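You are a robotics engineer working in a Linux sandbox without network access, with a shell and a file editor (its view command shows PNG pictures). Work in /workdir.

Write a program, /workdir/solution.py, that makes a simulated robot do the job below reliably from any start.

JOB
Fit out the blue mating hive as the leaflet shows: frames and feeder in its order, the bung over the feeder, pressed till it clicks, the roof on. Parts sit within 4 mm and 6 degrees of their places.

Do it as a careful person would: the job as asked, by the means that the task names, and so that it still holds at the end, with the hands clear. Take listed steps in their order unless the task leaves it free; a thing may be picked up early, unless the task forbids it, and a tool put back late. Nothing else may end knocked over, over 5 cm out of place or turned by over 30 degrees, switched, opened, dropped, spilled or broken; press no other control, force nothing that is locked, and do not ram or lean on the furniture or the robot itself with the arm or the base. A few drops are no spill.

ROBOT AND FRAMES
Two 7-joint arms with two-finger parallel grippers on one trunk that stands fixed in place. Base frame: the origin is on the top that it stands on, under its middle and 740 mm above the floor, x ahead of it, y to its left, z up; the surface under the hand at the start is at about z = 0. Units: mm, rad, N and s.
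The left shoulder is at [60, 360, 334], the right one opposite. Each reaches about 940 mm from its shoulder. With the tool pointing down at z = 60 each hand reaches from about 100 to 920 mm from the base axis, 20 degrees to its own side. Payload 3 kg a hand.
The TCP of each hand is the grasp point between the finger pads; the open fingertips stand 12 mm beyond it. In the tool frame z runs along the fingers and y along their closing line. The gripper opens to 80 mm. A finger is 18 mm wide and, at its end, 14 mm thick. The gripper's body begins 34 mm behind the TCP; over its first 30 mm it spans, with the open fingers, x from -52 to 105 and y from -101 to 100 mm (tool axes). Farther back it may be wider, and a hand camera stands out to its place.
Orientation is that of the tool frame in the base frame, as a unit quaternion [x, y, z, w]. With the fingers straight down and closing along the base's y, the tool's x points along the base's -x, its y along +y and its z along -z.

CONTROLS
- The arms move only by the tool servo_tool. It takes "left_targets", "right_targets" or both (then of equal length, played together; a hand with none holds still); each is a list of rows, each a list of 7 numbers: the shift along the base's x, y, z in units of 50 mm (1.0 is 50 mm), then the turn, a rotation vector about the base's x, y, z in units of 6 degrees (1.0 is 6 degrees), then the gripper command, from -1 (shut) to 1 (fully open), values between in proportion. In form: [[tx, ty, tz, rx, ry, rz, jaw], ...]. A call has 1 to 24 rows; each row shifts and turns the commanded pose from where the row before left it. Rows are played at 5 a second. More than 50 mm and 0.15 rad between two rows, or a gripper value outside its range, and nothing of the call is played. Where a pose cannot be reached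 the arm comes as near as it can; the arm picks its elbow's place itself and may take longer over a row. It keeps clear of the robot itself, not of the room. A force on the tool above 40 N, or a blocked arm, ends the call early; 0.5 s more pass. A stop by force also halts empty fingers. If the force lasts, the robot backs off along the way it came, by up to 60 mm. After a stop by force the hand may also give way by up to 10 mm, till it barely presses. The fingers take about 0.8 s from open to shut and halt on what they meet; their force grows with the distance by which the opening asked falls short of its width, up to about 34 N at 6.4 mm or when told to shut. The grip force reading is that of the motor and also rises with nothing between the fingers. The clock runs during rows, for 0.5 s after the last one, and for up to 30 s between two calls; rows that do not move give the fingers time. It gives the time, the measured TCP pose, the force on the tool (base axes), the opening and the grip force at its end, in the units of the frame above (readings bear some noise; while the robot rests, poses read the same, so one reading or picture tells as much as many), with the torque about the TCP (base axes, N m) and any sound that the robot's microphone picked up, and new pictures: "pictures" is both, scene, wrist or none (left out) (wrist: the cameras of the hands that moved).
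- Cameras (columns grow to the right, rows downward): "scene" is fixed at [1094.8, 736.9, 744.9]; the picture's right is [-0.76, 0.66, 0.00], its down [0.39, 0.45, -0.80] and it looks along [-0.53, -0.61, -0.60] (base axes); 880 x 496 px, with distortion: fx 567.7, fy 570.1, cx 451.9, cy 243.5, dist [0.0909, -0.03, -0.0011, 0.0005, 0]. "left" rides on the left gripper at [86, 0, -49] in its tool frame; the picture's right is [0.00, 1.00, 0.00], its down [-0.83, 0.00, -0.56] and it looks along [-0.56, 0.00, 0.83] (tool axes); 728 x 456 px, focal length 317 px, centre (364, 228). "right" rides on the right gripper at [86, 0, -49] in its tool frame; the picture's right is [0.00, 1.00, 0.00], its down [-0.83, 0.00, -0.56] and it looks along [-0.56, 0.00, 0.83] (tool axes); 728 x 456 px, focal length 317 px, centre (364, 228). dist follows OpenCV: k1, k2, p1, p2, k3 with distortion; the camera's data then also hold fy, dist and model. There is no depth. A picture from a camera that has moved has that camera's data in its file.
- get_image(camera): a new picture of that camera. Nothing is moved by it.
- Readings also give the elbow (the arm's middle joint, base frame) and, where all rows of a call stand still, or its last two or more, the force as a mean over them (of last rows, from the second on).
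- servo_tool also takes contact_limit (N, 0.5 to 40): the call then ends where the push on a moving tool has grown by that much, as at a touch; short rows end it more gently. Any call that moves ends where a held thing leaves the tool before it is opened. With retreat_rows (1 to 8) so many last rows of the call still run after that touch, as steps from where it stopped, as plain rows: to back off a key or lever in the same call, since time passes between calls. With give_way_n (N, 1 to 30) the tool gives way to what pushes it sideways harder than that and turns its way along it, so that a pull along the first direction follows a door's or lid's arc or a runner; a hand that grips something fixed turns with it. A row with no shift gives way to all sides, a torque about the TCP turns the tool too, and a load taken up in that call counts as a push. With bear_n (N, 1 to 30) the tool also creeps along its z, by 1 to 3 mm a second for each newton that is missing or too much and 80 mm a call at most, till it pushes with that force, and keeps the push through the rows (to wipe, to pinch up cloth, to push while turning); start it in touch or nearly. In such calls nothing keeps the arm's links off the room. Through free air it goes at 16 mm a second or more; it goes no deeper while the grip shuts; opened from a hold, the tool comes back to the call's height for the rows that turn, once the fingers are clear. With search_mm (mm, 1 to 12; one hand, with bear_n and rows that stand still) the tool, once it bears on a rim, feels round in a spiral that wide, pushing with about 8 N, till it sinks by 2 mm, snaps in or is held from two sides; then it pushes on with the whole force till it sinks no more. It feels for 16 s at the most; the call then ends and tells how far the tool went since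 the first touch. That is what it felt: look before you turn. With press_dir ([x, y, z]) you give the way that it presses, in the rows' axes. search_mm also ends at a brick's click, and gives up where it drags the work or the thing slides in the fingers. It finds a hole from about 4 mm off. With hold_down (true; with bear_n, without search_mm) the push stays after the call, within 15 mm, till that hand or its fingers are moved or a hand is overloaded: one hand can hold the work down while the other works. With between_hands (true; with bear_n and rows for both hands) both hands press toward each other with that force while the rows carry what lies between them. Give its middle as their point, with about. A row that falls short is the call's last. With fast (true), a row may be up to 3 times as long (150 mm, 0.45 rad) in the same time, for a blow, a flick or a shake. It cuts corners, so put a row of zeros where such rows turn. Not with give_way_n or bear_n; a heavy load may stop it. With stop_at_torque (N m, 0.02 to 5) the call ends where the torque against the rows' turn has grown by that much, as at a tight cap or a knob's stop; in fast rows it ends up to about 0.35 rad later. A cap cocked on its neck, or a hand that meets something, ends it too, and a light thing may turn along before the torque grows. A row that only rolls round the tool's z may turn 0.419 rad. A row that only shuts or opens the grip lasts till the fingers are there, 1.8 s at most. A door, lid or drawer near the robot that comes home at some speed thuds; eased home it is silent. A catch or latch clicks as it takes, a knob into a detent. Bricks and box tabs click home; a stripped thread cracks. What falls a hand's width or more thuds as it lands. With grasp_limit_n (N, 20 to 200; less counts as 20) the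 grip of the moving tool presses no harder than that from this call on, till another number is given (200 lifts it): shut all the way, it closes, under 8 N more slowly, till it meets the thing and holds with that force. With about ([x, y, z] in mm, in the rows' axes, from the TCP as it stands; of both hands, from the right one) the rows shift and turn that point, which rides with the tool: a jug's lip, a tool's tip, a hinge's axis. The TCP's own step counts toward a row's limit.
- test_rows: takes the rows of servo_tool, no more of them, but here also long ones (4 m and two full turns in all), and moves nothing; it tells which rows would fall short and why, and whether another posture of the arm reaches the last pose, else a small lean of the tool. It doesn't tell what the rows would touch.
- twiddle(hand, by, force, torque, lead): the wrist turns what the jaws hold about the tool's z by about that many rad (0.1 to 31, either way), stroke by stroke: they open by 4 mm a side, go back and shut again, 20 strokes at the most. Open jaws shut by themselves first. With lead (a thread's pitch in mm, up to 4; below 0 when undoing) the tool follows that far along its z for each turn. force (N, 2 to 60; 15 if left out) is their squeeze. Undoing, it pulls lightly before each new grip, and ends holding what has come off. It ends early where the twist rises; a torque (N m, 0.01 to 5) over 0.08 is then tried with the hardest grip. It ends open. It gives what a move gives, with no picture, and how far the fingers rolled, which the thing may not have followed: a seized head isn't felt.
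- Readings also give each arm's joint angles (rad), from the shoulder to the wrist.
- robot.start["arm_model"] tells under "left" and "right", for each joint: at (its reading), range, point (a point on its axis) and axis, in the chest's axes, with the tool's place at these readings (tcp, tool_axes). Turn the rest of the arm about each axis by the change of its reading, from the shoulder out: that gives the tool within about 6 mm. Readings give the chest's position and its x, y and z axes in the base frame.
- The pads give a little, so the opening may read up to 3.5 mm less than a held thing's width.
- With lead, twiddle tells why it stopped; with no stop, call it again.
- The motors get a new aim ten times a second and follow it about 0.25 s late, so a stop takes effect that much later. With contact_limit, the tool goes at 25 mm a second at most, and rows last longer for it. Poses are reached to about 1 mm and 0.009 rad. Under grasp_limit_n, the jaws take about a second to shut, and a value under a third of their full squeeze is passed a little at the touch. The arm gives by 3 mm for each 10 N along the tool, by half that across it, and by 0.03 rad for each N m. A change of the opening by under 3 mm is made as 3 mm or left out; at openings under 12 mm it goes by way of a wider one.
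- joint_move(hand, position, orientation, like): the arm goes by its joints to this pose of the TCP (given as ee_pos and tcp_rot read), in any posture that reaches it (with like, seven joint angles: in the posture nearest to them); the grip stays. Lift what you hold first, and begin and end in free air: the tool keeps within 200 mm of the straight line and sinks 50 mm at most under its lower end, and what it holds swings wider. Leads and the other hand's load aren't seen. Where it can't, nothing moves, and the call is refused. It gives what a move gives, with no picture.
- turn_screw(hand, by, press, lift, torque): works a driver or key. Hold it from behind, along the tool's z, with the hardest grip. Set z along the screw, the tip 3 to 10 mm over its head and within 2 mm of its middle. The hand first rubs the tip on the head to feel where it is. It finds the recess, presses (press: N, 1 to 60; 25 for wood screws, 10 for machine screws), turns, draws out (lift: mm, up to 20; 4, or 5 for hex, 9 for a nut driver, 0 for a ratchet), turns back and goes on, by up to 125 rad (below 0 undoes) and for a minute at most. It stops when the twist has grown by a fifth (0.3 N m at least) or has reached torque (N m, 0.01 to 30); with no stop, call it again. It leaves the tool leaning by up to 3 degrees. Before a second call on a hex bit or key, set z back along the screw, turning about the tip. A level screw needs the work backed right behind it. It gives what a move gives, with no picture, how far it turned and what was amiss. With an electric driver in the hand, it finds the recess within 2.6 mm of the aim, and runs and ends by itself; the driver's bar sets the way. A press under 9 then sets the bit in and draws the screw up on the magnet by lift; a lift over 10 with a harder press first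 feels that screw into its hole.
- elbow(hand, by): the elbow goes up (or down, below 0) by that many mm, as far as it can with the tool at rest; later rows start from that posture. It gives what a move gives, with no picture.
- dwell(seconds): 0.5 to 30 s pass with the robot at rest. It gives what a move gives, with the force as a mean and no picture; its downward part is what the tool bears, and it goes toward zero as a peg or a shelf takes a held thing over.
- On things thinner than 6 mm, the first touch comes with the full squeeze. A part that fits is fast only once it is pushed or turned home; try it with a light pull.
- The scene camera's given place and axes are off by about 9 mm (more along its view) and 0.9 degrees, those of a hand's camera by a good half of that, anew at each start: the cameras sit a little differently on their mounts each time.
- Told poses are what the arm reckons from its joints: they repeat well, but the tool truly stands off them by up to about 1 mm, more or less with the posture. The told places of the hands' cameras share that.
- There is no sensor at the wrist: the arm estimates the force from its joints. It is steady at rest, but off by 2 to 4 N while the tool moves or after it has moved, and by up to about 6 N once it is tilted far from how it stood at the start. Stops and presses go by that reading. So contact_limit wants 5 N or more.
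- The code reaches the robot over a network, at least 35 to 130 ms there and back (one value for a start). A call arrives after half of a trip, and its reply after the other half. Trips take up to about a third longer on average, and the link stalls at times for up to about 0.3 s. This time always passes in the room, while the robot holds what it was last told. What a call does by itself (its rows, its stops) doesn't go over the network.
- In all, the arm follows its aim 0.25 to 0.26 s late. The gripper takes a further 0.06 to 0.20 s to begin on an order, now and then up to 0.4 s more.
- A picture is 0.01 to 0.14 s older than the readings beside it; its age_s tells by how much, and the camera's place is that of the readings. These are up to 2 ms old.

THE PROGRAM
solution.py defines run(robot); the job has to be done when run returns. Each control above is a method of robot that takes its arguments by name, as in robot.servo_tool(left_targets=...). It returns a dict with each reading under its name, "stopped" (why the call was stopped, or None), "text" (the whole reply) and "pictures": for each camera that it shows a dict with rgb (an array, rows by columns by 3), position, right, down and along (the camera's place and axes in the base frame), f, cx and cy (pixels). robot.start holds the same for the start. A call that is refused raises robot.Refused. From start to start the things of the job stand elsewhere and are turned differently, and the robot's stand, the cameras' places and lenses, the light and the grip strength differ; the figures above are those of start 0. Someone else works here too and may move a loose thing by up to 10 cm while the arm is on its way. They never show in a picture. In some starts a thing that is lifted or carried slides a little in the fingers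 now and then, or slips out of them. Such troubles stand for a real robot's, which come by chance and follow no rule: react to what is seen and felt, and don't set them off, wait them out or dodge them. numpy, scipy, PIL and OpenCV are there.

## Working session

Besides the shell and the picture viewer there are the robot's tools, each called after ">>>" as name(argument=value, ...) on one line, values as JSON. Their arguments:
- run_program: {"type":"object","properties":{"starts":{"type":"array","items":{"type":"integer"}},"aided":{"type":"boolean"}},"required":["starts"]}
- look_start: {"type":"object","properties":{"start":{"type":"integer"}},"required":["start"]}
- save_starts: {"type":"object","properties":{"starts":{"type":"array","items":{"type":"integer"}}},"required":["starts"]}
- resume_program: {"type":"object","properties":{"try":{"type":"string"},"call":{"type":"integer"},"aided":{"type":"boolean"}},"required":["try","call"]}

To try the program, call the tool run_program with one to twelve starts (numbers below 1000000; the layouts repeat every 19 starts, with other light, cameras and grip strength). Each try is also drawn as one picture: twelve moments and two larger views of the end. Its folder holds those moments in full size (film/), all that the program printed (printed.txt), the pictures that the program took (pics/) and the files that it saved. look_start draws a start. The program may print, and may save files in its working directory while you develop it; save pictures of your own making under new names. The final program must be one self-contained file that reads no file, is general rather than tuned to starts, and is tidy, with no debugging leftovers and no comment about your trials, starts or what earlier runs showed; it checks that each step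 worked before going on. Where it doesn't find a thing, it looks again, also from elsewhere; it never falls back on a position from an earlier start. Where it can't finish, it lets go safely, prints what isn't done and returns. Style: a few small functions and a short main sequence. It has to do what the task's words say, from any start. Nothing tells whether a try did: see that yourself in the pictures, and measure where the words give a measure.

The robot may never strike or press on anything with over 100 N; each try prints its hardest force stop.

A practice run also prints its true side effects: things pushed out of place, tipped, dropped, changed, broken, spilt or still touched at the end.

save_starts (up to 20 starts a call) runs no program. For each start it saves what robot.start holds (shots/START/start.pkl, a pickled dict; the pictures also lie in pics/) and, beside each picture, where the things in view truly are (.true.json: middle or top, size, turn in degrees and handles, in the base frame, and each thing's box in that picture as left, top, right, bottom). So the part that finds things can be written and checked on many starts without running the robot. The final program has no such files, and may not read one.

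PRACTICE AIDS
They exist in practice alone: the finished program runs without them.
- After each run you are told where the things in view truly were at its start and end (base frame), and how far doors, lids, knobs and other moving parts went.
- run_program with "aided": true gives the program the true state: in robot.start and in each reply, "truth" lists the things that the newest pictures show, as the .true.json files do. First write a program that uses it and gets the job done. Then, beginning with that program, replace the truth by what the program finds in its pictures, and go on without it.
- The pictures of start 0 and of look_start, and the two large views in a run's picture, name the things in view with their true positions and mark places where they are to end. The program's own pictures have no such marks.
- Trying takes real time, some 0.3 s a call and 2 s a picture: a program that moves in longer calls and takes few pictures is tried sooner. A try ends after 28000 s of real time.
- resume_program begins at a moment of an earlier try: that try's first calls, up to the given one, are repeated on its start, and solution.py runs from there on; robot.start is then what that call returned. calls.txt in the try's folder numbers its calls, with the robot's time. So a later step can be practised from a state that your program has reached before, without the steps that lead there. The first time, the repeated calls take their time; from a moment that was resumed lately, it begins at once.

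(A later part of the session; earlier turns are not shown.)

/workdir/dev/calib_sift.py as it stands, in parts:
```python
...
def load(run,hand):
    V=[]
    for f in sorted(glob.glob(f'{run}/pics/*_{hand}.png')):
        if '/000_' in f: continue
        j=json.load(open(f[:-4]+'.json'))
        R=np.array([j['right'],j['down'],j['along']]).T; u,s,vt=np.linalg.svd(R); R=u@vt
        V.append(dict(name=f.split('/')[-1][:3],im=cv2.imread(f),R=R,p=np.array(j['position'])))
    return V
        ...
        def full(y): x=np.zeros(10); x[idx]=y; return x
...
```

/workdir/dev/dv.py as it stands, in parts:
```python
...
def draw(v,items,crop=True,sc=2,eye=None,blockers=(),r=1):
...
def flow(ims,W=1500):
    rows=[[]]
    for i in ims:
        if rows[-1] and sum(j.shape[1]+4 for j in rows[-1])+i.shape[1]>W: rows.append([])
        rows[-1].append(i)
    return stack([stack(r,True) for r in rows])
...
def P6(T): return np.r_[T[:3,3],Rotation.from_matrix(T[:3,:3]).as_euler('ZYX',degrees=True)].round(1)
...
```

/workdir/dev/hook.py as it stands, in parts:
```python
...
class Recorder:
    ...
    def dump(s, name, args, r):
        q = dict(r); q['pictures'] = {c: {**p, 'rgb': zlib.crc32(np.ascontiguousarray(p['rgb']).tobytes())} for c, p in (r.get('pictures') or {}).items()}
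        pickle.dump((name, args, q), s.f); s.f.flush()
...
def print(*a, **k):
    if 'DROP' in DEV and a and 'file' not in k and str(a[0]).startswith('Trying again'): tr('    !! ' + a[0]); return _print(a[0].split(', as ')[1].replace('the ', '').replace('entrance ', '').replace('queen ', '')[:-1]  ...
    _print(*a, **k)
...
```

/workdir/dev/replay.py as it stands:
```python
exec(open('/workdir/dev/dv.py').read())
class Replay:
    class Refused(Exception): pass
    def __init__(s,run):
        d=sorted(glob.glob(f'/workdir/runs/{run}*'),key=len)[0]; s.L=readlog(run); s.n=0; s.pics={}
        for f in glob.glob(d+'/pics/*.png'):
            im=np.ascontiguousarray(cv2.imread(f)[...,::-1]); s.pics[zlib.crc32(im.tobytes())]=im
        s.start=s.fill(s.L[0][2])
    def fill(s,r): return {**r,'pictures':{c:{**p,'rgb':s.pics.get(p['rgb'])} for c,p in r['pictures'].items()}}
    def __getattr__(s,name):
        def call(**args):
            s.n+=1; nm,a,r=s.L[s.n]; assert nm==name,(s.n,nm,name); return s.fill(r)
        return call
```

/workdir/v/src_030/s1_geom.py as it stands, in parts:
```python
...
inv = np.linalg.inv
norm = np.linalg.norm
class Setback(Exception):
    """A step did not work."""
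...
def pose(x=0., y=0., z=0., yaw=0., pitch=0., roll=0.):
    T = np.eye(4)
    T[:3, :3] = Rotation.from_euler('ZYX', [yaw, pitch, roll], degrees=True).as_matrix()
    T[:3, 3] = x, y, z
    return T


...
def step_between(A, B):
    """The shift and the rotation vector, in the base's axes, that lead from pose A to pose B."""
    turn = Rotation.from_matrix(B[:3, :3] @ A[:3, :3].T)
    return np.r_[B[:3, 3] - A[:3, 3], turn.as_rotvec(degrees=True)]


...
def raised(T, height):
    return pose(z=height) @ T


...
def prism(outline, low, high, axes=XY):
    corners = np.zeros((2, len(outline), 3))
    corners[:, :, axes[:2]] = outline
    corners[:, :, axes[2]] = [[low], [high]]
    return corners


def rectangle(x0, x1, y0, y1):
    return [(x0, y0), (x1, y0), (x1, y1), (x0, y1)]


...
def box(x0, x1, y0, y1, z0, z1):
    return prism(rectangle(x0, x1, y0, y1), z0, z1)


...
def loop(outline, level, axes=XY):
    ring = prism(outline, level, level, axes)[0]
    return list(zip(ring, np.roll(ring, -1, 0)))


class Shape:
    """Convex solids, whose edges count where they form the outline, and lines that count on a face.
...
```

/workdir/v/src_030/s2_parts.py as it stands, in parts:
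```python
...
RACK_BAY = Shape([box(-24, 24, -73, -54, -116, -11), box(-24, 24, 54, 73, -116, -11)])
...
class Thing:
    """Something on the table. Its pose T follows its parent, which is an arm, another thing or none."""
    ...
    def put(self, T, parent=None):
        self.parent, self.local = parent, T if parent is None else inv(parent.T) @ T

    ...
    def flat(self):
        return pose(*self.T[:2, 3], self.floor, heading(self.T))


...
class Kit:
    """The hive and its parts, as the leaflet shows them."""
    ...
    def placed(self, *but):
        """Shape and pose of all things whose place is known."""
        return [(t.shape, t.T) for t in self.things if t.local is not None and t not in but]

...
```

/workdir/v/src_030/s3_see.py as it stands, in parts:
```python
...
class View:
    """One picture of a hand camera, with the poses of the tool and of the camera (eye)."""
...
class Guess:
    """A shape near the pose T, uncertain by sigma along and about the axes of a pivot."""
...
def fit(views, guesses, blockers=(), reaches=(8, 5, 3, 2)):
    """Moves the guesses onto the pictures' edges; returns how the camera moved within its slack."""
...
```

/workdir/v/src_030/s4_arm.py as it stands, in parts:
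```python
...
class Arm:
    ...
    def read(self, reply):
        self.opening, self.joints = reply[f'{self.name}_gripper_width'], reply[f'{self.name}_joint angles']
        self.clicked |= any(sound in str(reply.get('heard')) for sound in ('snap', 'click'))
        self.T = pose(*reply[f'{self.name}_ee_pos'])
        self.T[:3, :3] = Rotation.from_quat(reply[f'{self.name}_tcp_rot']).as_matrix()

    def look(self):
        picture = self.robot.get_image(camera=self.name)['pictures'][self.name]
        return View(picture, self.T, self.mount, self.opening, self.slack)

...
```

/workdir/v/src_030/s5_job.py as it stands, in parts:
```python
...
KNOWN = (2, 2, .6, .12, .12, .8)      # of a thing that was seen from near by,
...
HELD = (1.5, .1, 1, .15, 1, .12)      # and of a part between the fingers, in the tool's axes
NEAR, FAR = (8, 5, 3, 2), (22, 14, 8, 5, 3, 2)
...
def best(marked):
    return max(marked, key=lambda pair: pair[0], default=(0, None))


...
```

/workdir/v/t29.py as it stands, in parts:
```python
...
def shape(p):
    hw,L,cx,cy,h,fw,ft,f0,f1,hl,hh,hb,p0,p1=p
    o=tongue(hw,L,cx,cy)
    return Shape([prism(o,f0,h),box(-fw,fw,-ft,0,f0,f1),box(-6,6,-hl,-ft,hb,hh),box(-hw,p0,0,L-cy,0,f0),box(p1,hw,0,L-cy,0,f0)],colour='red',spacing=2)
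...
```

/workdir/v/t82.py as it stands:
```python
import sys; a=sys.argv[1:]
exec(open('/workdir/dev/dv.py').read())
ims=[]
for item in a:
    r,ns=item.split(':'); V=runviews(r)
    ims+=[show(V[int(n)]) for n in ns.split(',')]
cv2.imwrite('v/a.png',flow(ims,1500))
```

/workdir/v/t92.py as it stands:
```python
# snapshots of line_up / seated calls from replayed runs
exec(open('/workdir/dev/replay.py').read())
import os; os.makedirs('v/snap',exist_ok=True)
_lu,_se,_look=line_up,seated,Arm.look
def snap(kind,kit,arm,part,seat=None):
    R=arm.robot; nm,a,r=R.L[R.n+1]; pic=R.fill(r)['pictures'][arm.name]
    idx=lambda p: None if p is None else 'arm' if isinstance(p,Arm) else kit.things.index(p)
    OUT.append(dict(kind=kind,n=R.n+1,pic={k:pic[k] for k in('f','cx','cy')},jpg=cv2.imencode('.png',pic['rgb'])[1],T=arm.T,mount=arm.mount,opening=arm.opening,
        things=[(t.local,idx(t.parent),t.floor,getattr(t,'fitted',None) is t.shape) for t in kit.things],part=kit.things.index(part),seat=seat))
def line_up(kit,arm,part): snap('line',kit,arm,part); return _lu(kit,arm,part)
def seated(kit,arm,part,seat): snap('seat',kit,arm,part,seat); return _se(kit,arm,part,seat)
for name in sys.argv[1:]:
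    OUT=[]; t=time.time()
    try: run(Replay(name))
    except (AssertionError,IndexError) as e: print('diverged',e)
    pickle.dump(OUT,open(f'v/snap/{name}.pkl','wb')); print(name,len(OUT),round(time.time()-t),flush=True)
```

```bash
cd /workdir; export OMP_NUM_THREADS=1; cat > v/snaps.py <<'EOF'
exec(open('/workdir/dev/dv.py').read())
import types,collections
def cases(kind,pat='*'):
    kit=Kit(); base=[t.shape for t in kit.things]
    for _ in range(6): kit.things.append(Thing('rack',RACK_BAY,0,180)); base.append(RACK_BAY)
    for f in sorted(glob.glob(f'v/snap/{pat}.pkl')):
        for s in pickle.load(open(f,'rb')):
            if s['kind']!=kind: continue
            view=View({**s['pic'],'rgb':cv2.imdecode(s['jpg'],1)},s['T'],s['mount'],s['opening'])
            arm=types.SimpleNamespace(T=s['T'],look=lambda view=view:view,move=lambda *a:None)
            def reset(s=s,arm=arm):
                for t,b,(l,p,fl,fi) in zip(kit.things,base,s['things']):
                    t.local,t.parent,t.floor=l,None if p is None else arm if p=='arm' else kit.things[p],fl; t.shape=t.fitted if fi else b
            reset()
            yield f[7:-4],s['n'],kit,arm,kit.things[s['part']],s['seat'],reset
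EOF
cat > v/t93.py <<'EOF'
exec(open('/workdir/v/snaps.py').read())
def line_up2(kit, arm, part):
    view, trials = arm.look(), []
    for ahead, sunk, looser in ((0, 0, 1), (3, 0, 1), (-3, 0, 1), (0, 3, 1.5), (0, 6, 1.5), (0, 0, 4)):
        held = Guess(part.shape, raised(arm.T @ pose(ahead) @ part.local, -sunk), np.multiply(HELD, looser), arm.T)
        host = Guess(part.host.shape, part.host.flat(), np.multiply(KNOWN, (looser, looser, 1, 1, 1, looser)))
        fit([view], [held, host], kit.placed(part, part.host), FAR if looser > 2 else (12, *NEAR))
        trials.append((held.support + held.clarity + host.support - looser / 25, (held, host)))
        held, host = best(trials)[1]
        if len(trials) > 2 and min(held.support, host.support) > .78:
            break
    if held.support < .53: raise Setback('x')
    part.put(held.T, arm)
    if host.support > .55: part.host.put(host.T, part.host.parent)
    line_up2.q=held.support,held.clarity
out=[]
for run,n,kit,arm,part,seat,reset in cases('line',sys.argv[1]):
    res=[]
    for f,dx in ((line_up,0),(line_up2,0),(line_up,3),(line_up2,3),(line_up,-3),(line_up2,-3)):
        reset(); part.local=pose(dx)@part.local
        try: f(kit,arm,part); res.append(P6(inv(part.host.T)@part.T))
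        except Setback: res.append(np.full(6,np.nan))
    res=np.array(res); d=norm(res[:,:3]-res[1,:3],axis=1); out.append((part.name,d))
    if not (d[[0,3,5]]<1.2).all(): print(run,n,part.name,d.round(1),(res[0]-res[1]),flush=True)
pickle.dump(out,open(f'v/t93_{sys.argv[2]}.pkl','wb'))
EOF
sleep 420; cat v/o1.txt; ls v/snap
```

```text
Trying again, as the floor slide slipped out.
030_start126 35 182
030_start127 39 153
030_start128 35 110
030_start132 35 99
030_start133 36 93
030_start135 48 69
030_start126.pkl
030_start127.pkl
030_start128.pkl
030_start132.pkl
030_start133.pkl
030_start135.pkl
030_start144.pkl
030_start148.pkl
030_start151.pkl
```

```bash
cd /workdir; export OMP_NUM_THREADS=1; (timeout 560 python3 v/t93.py '030_start1[23]*' a > v/o2.txt 2>&1 &); timeout 560 python3 v/t92.py 030_start176 030_start167 030_start157; cat v/o2.txt
```

```text
030_start176 35 124
Trying again, as the crown board has shifted in the fingers.
030_start167 37 176
030_start126 114 yellow frame [0.  0.  4.2 0.  3.5 3.5] [0. 0. 0. 0. 0. 0.]
030_start126 129 brown frame [0.  0.  3.8 3.8 3.4 3.4] [0. 0. 0. 0. 0. 0.]
030_start126 144 brown frame [0.  0.  4.8 4.8 3.7 3.7] [0. 0. 0. 0. 0. 0.]
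030_start126 219 queen cage [1.8 0.  0.3 1.8 0.  0. ] [-0.1  1.8  0.3  0.   0.  -0.3]
030_start127 173 feeder [3.3 0.  0.  0.  3.7 3.3] [ 0.  -3.3 -0.4 -0.1  0.   0.2]
030_start127 175 feeder [3.2 0.  0.  0.  3.5 3.2] [ 0.  -3.2 -0.2  0.   0.   0.3]
030_start127 179 feeder [3.4 0.  0.  0.  3.5 3.5] [ 0.  -3.4  0.3  0.   0.   0. ]
030_start127 183 feeder [3.4 0.  0.  0.  3.5 3.4] [ 0.1 -3.4  0.3  0.   0.   0. ]
030_start127 187 feeder [3.4 0.  0.  0.  3.5 3.4] [ 0.  -3.4  0.3  0.   0.   0. ]
030_start127 191 feeder [3.6 0.  0.  0.  3.7 3.6] [ 0.  -3.6  0.3  0.   0.  -0.2]
030_start127 220 queen cage [1.3 0.  0.5 1.3 0.  0. ] [ 0.   1.3  0.1  0.   0.  -0.5]
030_start127 222 queen cage [0.4 0.  1.7 1.7 0.  0. ] [ 0.   0.2  0.4 -0.1  0.  -0.9]
030_start128 224 queen cage [1.8 0.  1.5 1.5 0.  0. ] [ 0.  -1.6 -0.8  0.   0.  -0.2]
030_start128 261 roof [3.  0.  5.7 3.  0.  0. ] [3. 0. 0. 0. 0. 0.]
030_start132 82 floor slide [1.2 0.  0.  0.  1.9 1.2] [-0.3  1.2  0.   0.   0.   0.1]
030_start132 122 yellow frame [1.  0.  0.  0.  4.6 4.5] [ 0.1 -0.2 -1.   0.   0.   0.7]
030_start132 141 brown frame [2.1 0.  0.  0.  2.4 2.1] [-0.1 -2.1 -0.1  0.   0.  -0.1]
030_start132 184 yellow frame [0.  0.  0.  0.  3.9 3.8] [0. 0. 0. 0. 0. 0.]
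030_start132 265 roof [0.  0.  2.  2.  2.5 2.5] [0. 0. 0. 0. 0. 0.]
030_start132 267 roof [2.3 0.  4.8 2.3 0.  0. ] [2.3 0.  0.  0.  0.  0. ]
030_start133 143 brown frame [3.  0.  0.  0.  6.5 3. ] [0. 3. 0. 0. 0. 0.]
030_start133 161 yellow frame [0.1 0.  0.  0.  2.7 2.7] [ 0.   0.   0.1  0.   0.  -0.1]
030_start133 179 yellow frame [2.9 0.  4.9 2.9 0.  0. ] [0.  2.9 0.  0.  0.  0. ]
030_start133 231 queen cage [0.  0.  1.6 1.6 0.1 0.1] [0. 0. 0. 0. 0. 0.]
```

```bash
cd /workdir; export OMP_NUM_THREADS=1; cat > v/t94.py <<'EOF'
exec(open('/workdir/v/snaps.py').read())
ims=[]
for item in sys.argv[1:]:
    r,want=item.split(':')
    for run,n,kit,arm,part,seat,reset in cases('line','030_start'+r):
        if n!=int(want): continue
        view=arm.look(); res=[]
        for ahead in (0,2.5,-2.5,5,-5):
            held = Guess(part.shape, arm.T @ pose(ahead) @ part.local, HELD, arm.T)
            host = Guess(part.host.shape, part.host.flat(), KNOWN)
            fit([view], [held, host], kit.placed(part, part.host), (12, *NEAR))
            d=step_between(inv(arm.T)@part.T,inv(arm.T)@held.T); print(run,n,part.name,ahead,d,'%.2f %.2f'%(held.support,held.clarity),held.sought); res.append(held)
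        b=max(res,key=lambda h:h.support+h.clarity)
        for h in (res[0],b):
            im=draw(view,[(part.shape,h.T)],crop=True,sc=2,r=1.3); s=min(1,700/im.shape[1],450/im.shape[0]); ims.append(cv2.resize(im,None,fx=s,fy=s,interpolation=cv2.INTER_AREA))
cv2.imwrite('v/a.png',flow(ims,1500))
EOF
python3 v/t94.py 128:261 132:267 126:219 128:224 132:82
```

```text
030_start128 261 roof 0 [ 0.03 -0.   -0.11  0.01 -0.03 -0.03] 0.84 0.28 141
030_start128 261 roof 2.5 [ 2.67 -0.01 -0.1   0.01 -0.02 -0.03] 0.79 0.27 141
030_start128 261 roof -2.5 [-2.54 -0.   -0.11  0.01 -0.02 -0.03] 0.82 0.28 140
030_start128 261 roof 5 [ 4.86 -0.01 -0.1   0.01 -0.02 -0.03] 0.82 0.27 141
030_start128 261 roof -5 [-4.99 -0.   -0.12  0.01 -0.01 -0.03] 0.81 0.28 140
030_start132 267 roof 0 [ 0.23  0.   -0.53  0.01  0.09  0.08] 0.88 0.32 157
030_start132 267 roof 2.5 [ 2.32  0.01 -0.52  0.01  0.09  0.08] 0.89 0.33 156
030_start132 267 roof -2.5 [-1.98  0.01 -0.51  0.    0.1   0.08] 0.92 0.33 156
030_start132 267 roof 5 [ 4.89  0.03 -0.51 -0.01  0.08  0.08] 0.83 0.31 157
030_start132 267 roof -5 [-4.86 -0.01 -0.52  0.01  0.12  0.07] 0.86 0.32 156
030_start126 219 queen cage 0 [-0.56 -0.06 -0.15  0.04 -0.38 -0.  ] 0.79 0.53 75
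030_start126 219 queen cage 2.5 [-0.01 -0.05 -0.37  0.03 -0.42 -0.01] 0.79 0.52 75
030_start126 219 queen cage -2.5 [-2.4  -0.04  0.17  0.03 -0.04 -0.  ] 0.88 0.61 73
030_start126 219 queen cage 5 [ 3.48 -0.03  0.58  0.02 -0.52 -0.  ] 0.43 0.27 79
030_start126 219 queen cage -5 [-2.76 -0.03  0.38  0.02  0.6  -0.  ] 0.83 0.57 71
030_start128 224 queen cage 0 [ 0.38 -0.08  0.52  0.07  0.5  -0.  ] 0.78 0.44 75
030_start128 224 queen cage 2.5 [ 0.75 -0.06  0.28  0.05 -0.36 -0.  ] 0.71 0.39 77
030_start128 224 queen cage -2.5 [-1.21 -0.06 -0.38  0.05  0.25 -0.  ] 0.81 0.45 73
030_start128 224 queen cage 5 [ 4.96 -0.05 -0.1   0.04  0.06 -0.01] 0.35 0.18 79
030_start128 224 queen cage -5 [-2.27 -0.06  1.04  0.05  0.73 -0.  ] 0.63 0.38 73
030_start132 82 floor slide 0 [ 0.51  0.02 -0.17 -0.04 -0.64  0.03] 0.84 0.53 129
030_start132 82 floor slide 2.5 [ 1.52  0.02 -0.48 -0.05 -0.58  0.04] 0.87 0.53 129
030_start132 82 floor slide -2.5 [-1.4   0.02  0.34 -0.04 -0.61  0.02] 0.71 0.51 129
030_start132 82 floor slide 5 [ 2.32  0.02 -0.73 -0.05 -0.52  0.03] 0.86 0.52 130
030_start132 82 floor slide -5 [-3.96  0.03  1.03 -0.04 -0.55 -0.  ] 0.71 0.52 127
```

View /workdir/v/a.png

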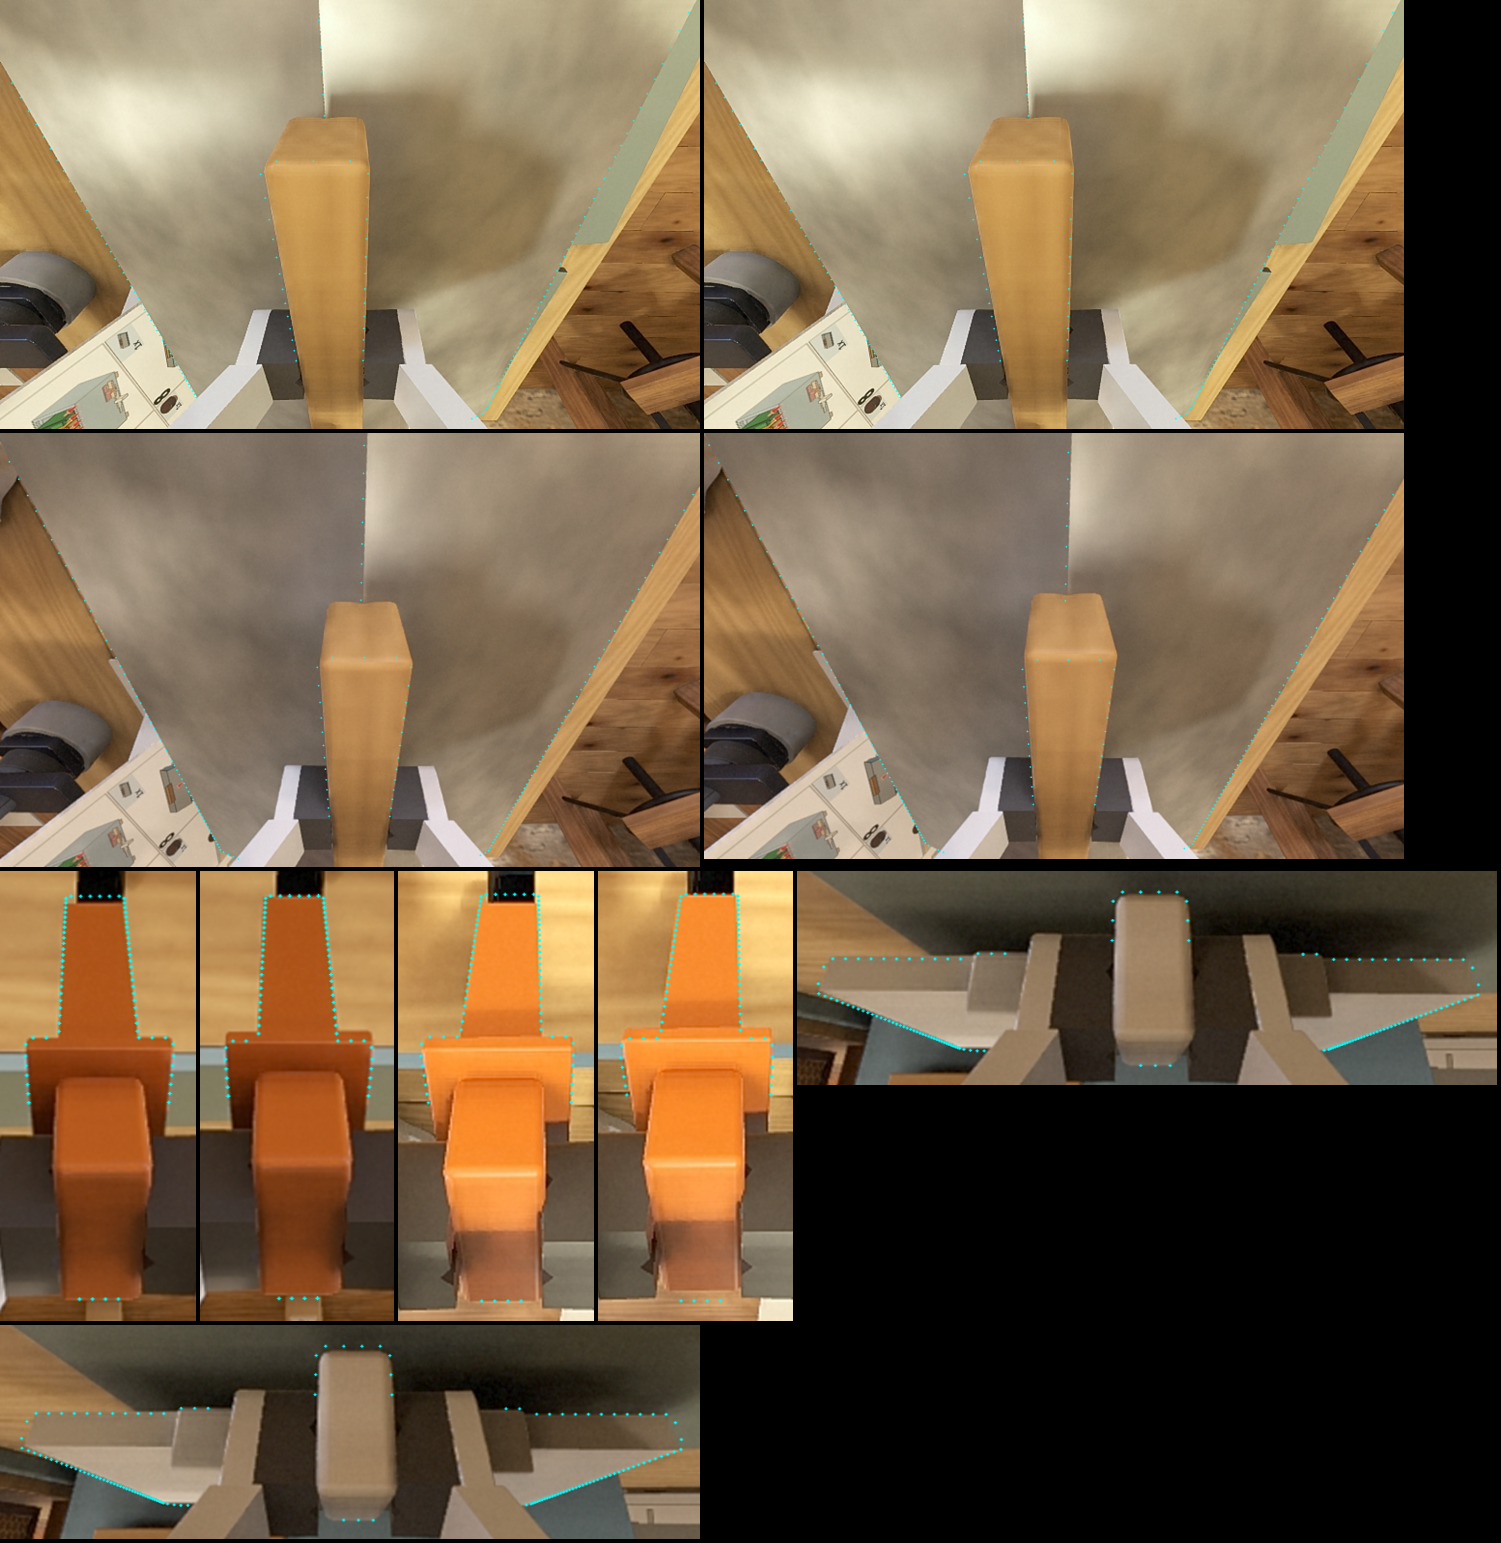

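```bash
cd /workdir; export OMP_NUM_THREADS=1; cat > v/t95.py <<'EOF'
exec(open('/workdir/v/snaps.py').read())
out=[]
for run,n,kit,arm,part,seat,reset in cases('line',sys.argv[1]):
    if part not in kit.frames: continue
    view=arm.look(); res=[]; bl=kit.placed(part)
    for ahead in np.arange(-6,6.1,2):
        held = Guess(part.shape, arm.T @ pose(ahead) @ part.local, HELD, arm.T)
        fit([view], [held], bl, (12, *NEAR))
        d=step_between(inv(arm.T)@part.T,inv(arm.T)@held.T); res.append((d[0],d[2],d[4],held.support,held.clarity))
    res=np.array(res); s=res[:,3]+res[:,4]; k=s.argmax(); other=s[abs(res[:,0]-res[k,0])>1.5].max(initial=0)
    out.append((run,n,part.name,res))
    if abs(res[k,0]-res[3,0])>1.2 or s[k]-other<.12: print(run[9:],n,part.name,'best',res[k],'gap %.2f'%(s[k]-other),'from0',res[3],flush=True)
pickle.dump(out,open(f'v/t95_{sys.argv[2]}.pkl','wb')); print(len(out))
EOF
(timeout 560 python3 v/t95.py '030_start1[23]*' a > v/o2.txt 2>&1 &); timeout 560 python3 v/t95.py '030_start1[4-7]*' b; sleep 45; cat v/o2.txt
```

```text
144 112 yellow frame best [-4.08  0.22 -0.47  0.86  0.59] gap 0.01 from0 [-0.17  0.24 -0.49  0.82  0.62]
144 157 yellow frame best [-3.49  0.   -0.44  0.86  0.66] gap 0.05 from0 [ 0.03  0.07 -0.49  0.86  0.62]
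144 172 yellow frame best [-3.14  0.2  -0.33  0.87  0.6 ] gap 0.09 from0 [ 0.3   0.21 -0.4   0.9   0.48]
148 132 yellow frame best [-0.13  0.54 -0.63  0.85  0.55] gap 0.06 from0 [-0.13  0.54 -0.63  0.85  0.55]
148 147 brown frame best [ 0.5   0.04 -0.38  0.63  0.47] gap 0.08 from0 [ 0.5   0.04 -0.38  0.63  0.47]
148 162 brown frame best [-1.    0.04  0.01  0.85  0.63] gap 0.12 from0 [-0.77  0.04  0.05  0.85  0.62]
151 132 yellow frame best [-0.04  0.56 -0.73  0.93  0.27] gap 0.12 from0 [-0.27  0.56 -0.74  0.93  0.26]
151 163 brown frame best [-6.05  0.31 -0.51  0.83  0.39] gap 0.01 from0 [-0.92  0.36 -0.48  0.82  0.38]
151 197 yellow frame best [ 1.68  0.17 -0.55  0.79  0.2 ] gap 0.02 from0 [ 1.68  0.17 -0.55  0.79  0.2 ]
167 150 yellow frame best [-5.04  0.81 -0.89  0.83  0.17] gap 0.04 from0 [-0.05  0.91 -0.84  0.77  0.18]
176 149 brown frame best [-0.24  0.37 -0.29  0.79  0.4 ] gap 0.05 from0 [-0.24  0.37 -0.29  0.79  0.4 ]
176 164 yellow frame best [-0.71  0.08 -0.27  0.84  0.4 ] gap 0.10 from0 [-0.47  0.06 -0.3   0.84  0.4 ]
63
126 114 yellow frame best [-0.09  0.37 -0.63  0.81  0.41] gap 0.01 from0 [-0.09  0.37 -0.63  0.81  0.41]
126 129 brown frame best [ 0.65  0.58 -0.41  0.53  0.35] gap 0.08 from0 [ 0.65  0.58 -0.41  0.53  0.35]
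126 159 yellow frame best [ 0.01 -0.17 -0.26  0.87  0.44] gap 0.08 from0 [ 0.01 -0.17 -0.26  0.87  0.44]
127 158 yellow frame best [ 0.22  0.38 -0.52  0.87  0.49] gap 0.11 from0 [-0.02  0.39 -0.52  0.87  0.49]
127 173 feeder best [ 2.61 -0.42  0.09  0.81  0.33] gap 0.06 from0 [-0.81 -0.19  0.1   0.77  0.28]
127 175 feeder best [ 3.45 -0.66 -0.22  0.88  0.44] gap 0.18 from0 [ 0.08 -0.51  0.08  0.83  0.32]
127 179 feeder best [ 3.   -0.38  0.35  0.9   0.5 ] gap 0.21 from0 [-0.29 -0.56  0.29  0.84  0.34]
127 183 feeder best [3.24 0.01 0.08 0.93 0.47] gap 0.22 from0 [-0.06 -0.11  0.13  0.83  0.36]
127 187 feeder best [3.76 0.11 0.16 0.91 0.49] gap 0.20 from0 [ 0.05 -0.03  0.1   0.85  0.35]
127 191 feeder best [ 3.28 -0.03  0.28  0.91  0.5 ] gap 0.21 from0 [-0.19 -0.18  0.2   0.82  0.36]
128 178 yellow frame best [-0.31  0.43 -0.25  0.84  0.6 ] gap 0.06 from0 [-0.31  0.43 -0.25  0.84  0.6 ]
132 122 yellow frame best [ 1.99  0.59 -0.84  0.93  0.32] gap 0.21 from0 [-1.98  0.44 -0.3   0.68  0.25]
132 139 brown frame best [-0.41  0.44 -0.27  0.68  0.47] gap 0.06 from0 [-0.41  0.44 -0.27  0.68  0.47]
132 141 brown frame best [ 1.99 -0.03  0.25  0.76  0.34] gap 0.02 from0 [0.07 0.01 0.24 0.66 0.43]
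132 154 brown frame best [-5.43  0.28  0.02  0.81  0.32] gap 0.01 from0 [-0.36  0.31  0.07  0.71  0.4 ]
132 184 yellow frame best [ 1.95  0.72 -0.7   0.91  0.29] gap 0.41 from0 [-1.75  0.51 -0.2   0.6   0.19]
132 200 feeder best [ 0.05  0.12 -0.06  0.82  0.46] gap 0.08 from0 [ 0.05  0.12 -0.06  0.82  0.46]
133 112 yellow frame best [-0.81  0.42 -0.69  0.87  0.39] gap 0.04 from0 [-0.81  0.42 -0.69  0.87  0.39]
133 114 yellow frame best [ 2.42 -0.11 -0.24  0.94  0.61] gap 0.21 from0 [-0.07 -0.16 -0.19  0.87  0.47]
133 128 brown frame best [-0.84  0.39 -0.1   0.86  0.53] gap 0.11 from0 [-0.84  0.39 -0.1   0.86  0.53]
133 143 brown frame best [ 2.32  0.93 -0.01  0.8   0.39] gap 0.04 from0 [-0.56  0.89 -0.02  0.75  0.4 ]
133 145 brown frame best [-0.27  0.03  0.2   0.78  0.58] gap 0.03 from0 [-0.27  0.03  0.2   0.78  0.58]
133 159 yellow frame best [-1.32 -0.01 -0.78  0.87  0.5 ] gap 0.06 from0 [-1.08 -0.   -0.75  0.87  0.49]
133 161 yellow frame best [ 2.59 -0.2  -0.14  0.94  0.55] gap 0.29 from0 [ 0.01 -0.26 -0.1   0.74  0.45]
133 179 yellow frame best [-2.93  0.44 -0.71  0.87  0.43] gap 0.07 from0 [-0.15  0.49 -0.74  0.82  0.41]
135 141 brown frame best [-1.7  -0.21 -0.3   0.81  0.35] gap 0.03 from0 [ 0.78 -0.2  -0.3   0.63  0.32]
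135 143 brown frame best [ 0.34 -0.61 -0.17  0.82  0.47] gap 0.08 from0 [ 0.58 -0.62 -0.14  0.81  0.47]
135 156 brown frame best [-2.87  1.61 -0.46  0.81  0.36] gap 0.14 from0 [-1.19  0.91 -0.26  0.41  0.14]
135 171 yellow frame best [ 1.59  0.35 -0.69  0.82  0.63] gap 0.11 from0 [ 1.59  0.35 -0.69  0.82  0.63]
135 186 yellow frame best [-3.14  1.34 -0.75  0.89  0.4 ] gap 0.17 from0 [-0.06  1.33 -0.73  0.63  0.34]
135 201 yellow frame best [ 2.16  0.44 -0.46  0.85  0.44] gap 0.01 from0 [-1.57  0.33 -0.26  0.84  0.45]
135 203 yellow frame best [ 3.63  0.02 -0.17  0.93  0.71] gap 0.12 from0 [-0.07 -0.01 -0.04  0.86  0.66]
135 207 yellow frame best [ 3.92 -0.13  0.26  0.93  0.72] gap 0.15 from0 [-0.3  -0.11  0.37  0.85  0.65]
135 211 yellow frame best [ 4.17 -0.03  0.12  0.93  0.73] gap 0.16 from0 [-0.09 -0.04  0.23  0.85  0.65]
135 215 yellow frame best [4.22 0.08 0.1  0.89 0.7 ] gap 0.15 from0 [-0.03  0.06  0.18  0.81  0.63]
135 219 yellow frame best [ 4.   -0.03  0.29  0.93  0.71] gap 0.14 from0 [-0.27 -0.03  0.39  0.85  0.66]
135 223 yellow frame best [ 4.45  0.13 -0.07  0.93  0.72] gap 0.24 from0 [ 0.11  0.11 -0.01  0.75  0.64]
135 227 yellow frame best [4.38 0.02 0.05 0.93 0.72] gap 0.15 from0 [-0.05  0.04  0.06  0.85  0.65]
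135 231 yellow frame best [4.46 0.02 0.13 0.93 0.73] gap 0.17 from0 [-0.03  0.08  0.22  0.85  0.64]
88
```

```bash
cd /workdir; export OMP_NUM_THREADS=1; cat > v/t96.py <<'EOF'
exec(open('/workdir/v/snaps.py').read())
@cache
def shapeB(colour):
    bar, trough = rectangle(-9, 9, -67, 67), rectangle(-11.8, 11.8, -53, 53)
    solids, sides, ends = [prism(bar, -10, 0)], loop(bar, 0)+2*loop(bar, 0)[::2], 2 * (loop(bar, 0) + loop(bar, -10))[::2]
    if colour != 'green':
        return Shape(solids, sides, colour, 3, rims=ends, bulk=[box(-8, 8, -53, 53, -94, -10)])
    return Shape(solids, sides + loop(rectangle(-5.35, 5.35, -19.8, 19.8), 0), colour, 3, [prism(trough, -30, -11.5)],
                 ends + loop(trough, -11.5), [prism(trough, -94, -30)])
out=[]
for run,n,kit,arm,part,seat,reset in cases('line',sys.argv[1]):
    if part not in kit.frames: continue
    view=arm.look(); res=[]; bl=kit.placed(part)
    for ahead in np.arange(-6,6.1,2):
        held = Guess(shapeB(part.shape.colour), arm.T @ pose(ahead) @ part.local, HELD, arm.T)
        fit([view], [held], bl, (12, *NEAR))
        d=step_between(inv(arm.T)@part.T,inv(arm.T)@held.T); res.append((d[0],d[2],d[4],held.support,held.clarity,(inv(arm.T)@held.T)[0,3]))
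    out.append((run,n,part.name,np.array(res)))
pickle.dump(out,open(f'v/t96_{sys.argv[2]}.pkl','wb')); print(len(out))
EOF
cat > v/t97.py <<'EOF'
import pickle,numpy as np
np.set_printoptions(suppress=True,precision=2,linewidth=200)
A=[c for k in 'ab' for c in pickle.load(open(f'v/t95_{k}.pkl','rb'))]; B=[c for k in 'ab' for c in pickle.load(open(f'v/t96_{k}.pkl','rb'))]
G=[]
for (run,n,name,a),(_,_,_,b) in zip(A,B):
    s=b[:,3]+b[:,4]; k=s.argmax(); gap=s[k]-s[abs(b[:,0]-b[k,0])>1.5].max(initial=0); ka=(a[:,3]+a[:,4]).argmax(); G.append(gap)
    if gap<.12 or abs(a[ka,0]-b[k,0])>1 or abs(b[3,0]-b[k,0])>1: print(run[9:],n,name,'B best %.1f (abs %.1f) sup %.2f gap %.2f | B from0 %.1f | A best %.1f from0 %.1f'%(b[k,0],b[k,5],b[k,3],gap,b[3,0],a[ka,0],a[3,0]))
print(np.percentile(G,[0,5,25,50]))
EOF
(timeout 560 python3 v/t96.py '030_start1[23]*' a > v/o2.txt 2>&1 &); timeout 560 python3 v/t96.py '030_start1[4-7]*' b; while pgrep -f t96.py >/dev/null; do sleep 3; done; python3 v/t97.py
```

```text
63
127 112 brown frame B best -1.7 (abs -1.7) sup 0.82 gap 0.11 | B from0 -0.7 | A best -1.8 from0 -1.2
127 173 feeder B best 2.4 (abs 2.5) sup 0.86 gap 0.18 | B from0 -0.8 | A best 2.6 from0 -0.8
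127 175 feeder B best 3.2 (abs 2.5) sup 0.89 gap 0.28 | B from0 0.1 | A best 3.4 from0 0.1
127 179 feeder B best 3.2 (abs 2.6) sup 0.92 gap 0.33 | B from0 -0.3 | A best 3.0 from0 -0.3
127 183 feeder B best 3.5 (abs 2.5) sup 0.94 gap 0.31 | B from0 -0.0 | A best 3.2 from0 -0.1
127 187 feeder B best 3.3 (abs 2.3) sup 0.92 gap 0.32 | B from0 0.1 | A best 3.8 from0 0.1
127 191 feeder B best 3.3 (abs 2.3) sup 0.92 gap 0.33 | B from0 -0.2 | A best 3.3 from0 -0.2
132 122 yellow frame B best 2.2 (abs 1.8) sup 0.91 gap 0.36 | B from0 -2.0 | A best 2.0 from0 -2.0
132 139 brown frame B best -0.6 (abs -0.7) sup 0.53 gap 0.01 | B from0 -0.6 | A best -0.4 from0 -0.4
132 141 brown frame B best 2.0 (abs 1.4) sup 0.67 gap 0.05 | B from0 -0.1 | A best 2.0 from0 0.1
132 154 brown frame B best -0.4 (abs -0.5) sup 0.80 gap 0.26 | B from0 -0.4 | A best -5.4 from0 -0.4
132 184 yellow frame B best 2.0 (abs 2.2) sup 0.86 gap 0.39 | B from0 -1.7 | A best 2.0 from0 -1.7
133 112 yellow frame B best 1.6 (abs 2.2) sup 0.86 gap 0.16 | B from0 -0.8 | A best -0.8 from0 -0.8
133 114 yellow frame B best 2.4 (abs 2.1) sup 0.95 gap 0.38 | B from0 -0.1 | A best 2.4 from0 -0.1
133 128 brown frame B best -1.0 (abs -1.1) sup 0.76 gap 0.08 | B from0 -0.8 | A best -0.8 from0 -0.8
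133 143 brown frame B best -0.5 (abs -0.3) sup 0.71 gap 0.07 | B from0 -0.5 | A best 2.3 from0 -0.6
133 145 brown frame B best -0.6 (abs -0.9) sup 0.73 gap 0.10 | B from0 -0.2 | A best -0.3 from0 -0.3
133 159 yellow frame B best 1.5 (abs 1.5) sup 0.89 gap 0.16 | B from0 -1.1 | A best -1.3 from0 -1.1
133 161 yellow frame B best 2.6 (abs 1.5) sup 0.88 gap 0.22 | B from0 0.0 | A best 2.6 from0 0.0
133 179 yellow frame B best -0.2 (abs 0.7) sup 0.82 gap 0.11 | B from0 -0.2 | A best -2.9 from0 -0.2
135 141 brown frame B best 1.9 (abs 1.5) sup 0.76 gap 0.15 | B from0 1.9 | A best -1.7 from0 0.8
135 143 brown frame B best 0.5 (abs 2.1) sup 0.76 gap 0.04 | B from0 0.5 | A best 0.3 from0 0.6
135 186 yellow frame B best -3.1 (abs -2.9) sup 0.90 gap 0.27 | B from0 0.6 | A best -3.1 from0 -0.1
135 201 yellow frame B best 2.1 (abs 2.0) sup 0.88 gap 0.22 | B from0 -1.6 | A best 2.2 from0 -1.6
135 203 yellow frame B best 3.4 (abs 1.7) sup 0.95 gap 0.31 | B from0 -0.1 | A best 3.6 from0 -0.1
135 207 yellow frame B best 3.4 (abs 1.6) sup 0.95 gap 0.33 | B from0 -0.3 | A best 3.9 from0 -0.3
135 211 yellow frame B best 3.9 (abs 1.8) sup 0.95 gap 0.33 | B from0 -0.1 | A best 4.2 from0 -0.1
135 215 yellow frame B best 4.0 (abs 1.7) sup 0.91 gap 0.33 | B from0 -0.0 | A best 4.2 from0 -0.0
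135 219 yellow frame B best 3.7 (abs 1.5) sup 0.95 gap 0.33 | B from0 -0.3 | A best 4.0 from0 -0.3
135 223 yellow frame B best 4.4 (abs 1.9) sup 0.88 gap 0.34 | B from0 0.1 | A best 4.5 from0 0.1
135 227 yellow frame B best 4.1 (abs 1.7) sup 0.95 gap 0.33 | B from0 -0.0 | A best 4.4 from0 -0.0
135 231 yellow frame B best 4.2 (abs 1.7) sup 0.95 gap 0.34 | B from0 -0.0 | A best 4.5 from0 -0.0
144 112 yellow frame B best -0.2 (abs 0.5) sup 0.86 gap 0.20 | B from0 -0.2 | A best -4.1 from0 -0.2
144 157 yellow frame B best 0.0 (abs -0.1) sup 0.88 gap 0.18 | B from0 0.0 | A best -3.5 from0 0.0
144 172 yellow frame B best 0.5 (abs 1.1) sup 0.92 gap 0.13 | B from0 0.3 | A best -3.1 from0 0.3
151 163 brown frame B best -0.9 (abs -0.5) sup 0.82 gap 0.19 | B from0 -0.9 | A best -6.0 from0 -0.9
167 150 yellow frame B best -0.1 (abs -0.4) sup 0.83 gap 0.22 | B from0 -0.1 | A best -5.0 from0 -0.0
167 165 brown frame B best -1.2 (abs -1.0) sup 0.58 gap 0.05 | B from0 -1.0 | A best -1.2 from0 -1.0
176 134 brown frame B best -1.3 (abs -1.1) sup 0.79 gap 0.32 | B from0 -0.2 | A best -1.3 from0 -1.1
[0.01 0.11 0.22 0.28]
```

```bash
cd /workdir; export OMP_NUM_THREADS=1; cat >> v/t97.py <<'EOF'
print()
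for col in ('yellow','brown','feeder'):
    sa=[a[(a[:,3]+a[:,4]).argmax(),3] for _,_,name,a in A if col in name]; sb=[a[(a[:,3]+a[:,4]).argmax(),3] for _,_,name,a in B if col in name]
    print(col,np.sort(sa)[:8],np.sort(sb)[:8],np.median(sa),np.median(sb))
print([(r[9:],n) for r,n,name,a in B if a[(a[:,3]+a[:,4]).argmax(),3]<.66])
EOF
python3 v/t97.py | tail -4; python3 v/t82.py 030_start132:139,141 030_start167:165 030_start126:129
```

```text
yellow [0.76 0.79 0.81 0.82 0.82 0.83 0.83 0.83] [0.66 0.66 0.73 0.75 0.78 0.78 0.79 0.8 ] 0.9230769230769231 0.898876404494382
brown [0.53 0.63 0.68 0.74 0.76 0.77 0.78 0.78] [0.53 0.58 0.63 0.67 0.71 0.71 0.71 0.72] 0.8688524590163934 0.8372093023255814
feeder [0.74 0.77 0.81 0.82 0.82 0.84 0.84 0.84] [0.68 0.79 0.81 0.82 0.82 0.83 0.85 0.86] 0.9044117647058824 0.9102564102564102
[('126', 129), ('126', 174), ('132', 139), ('132', 169), ('167', 165)]
```

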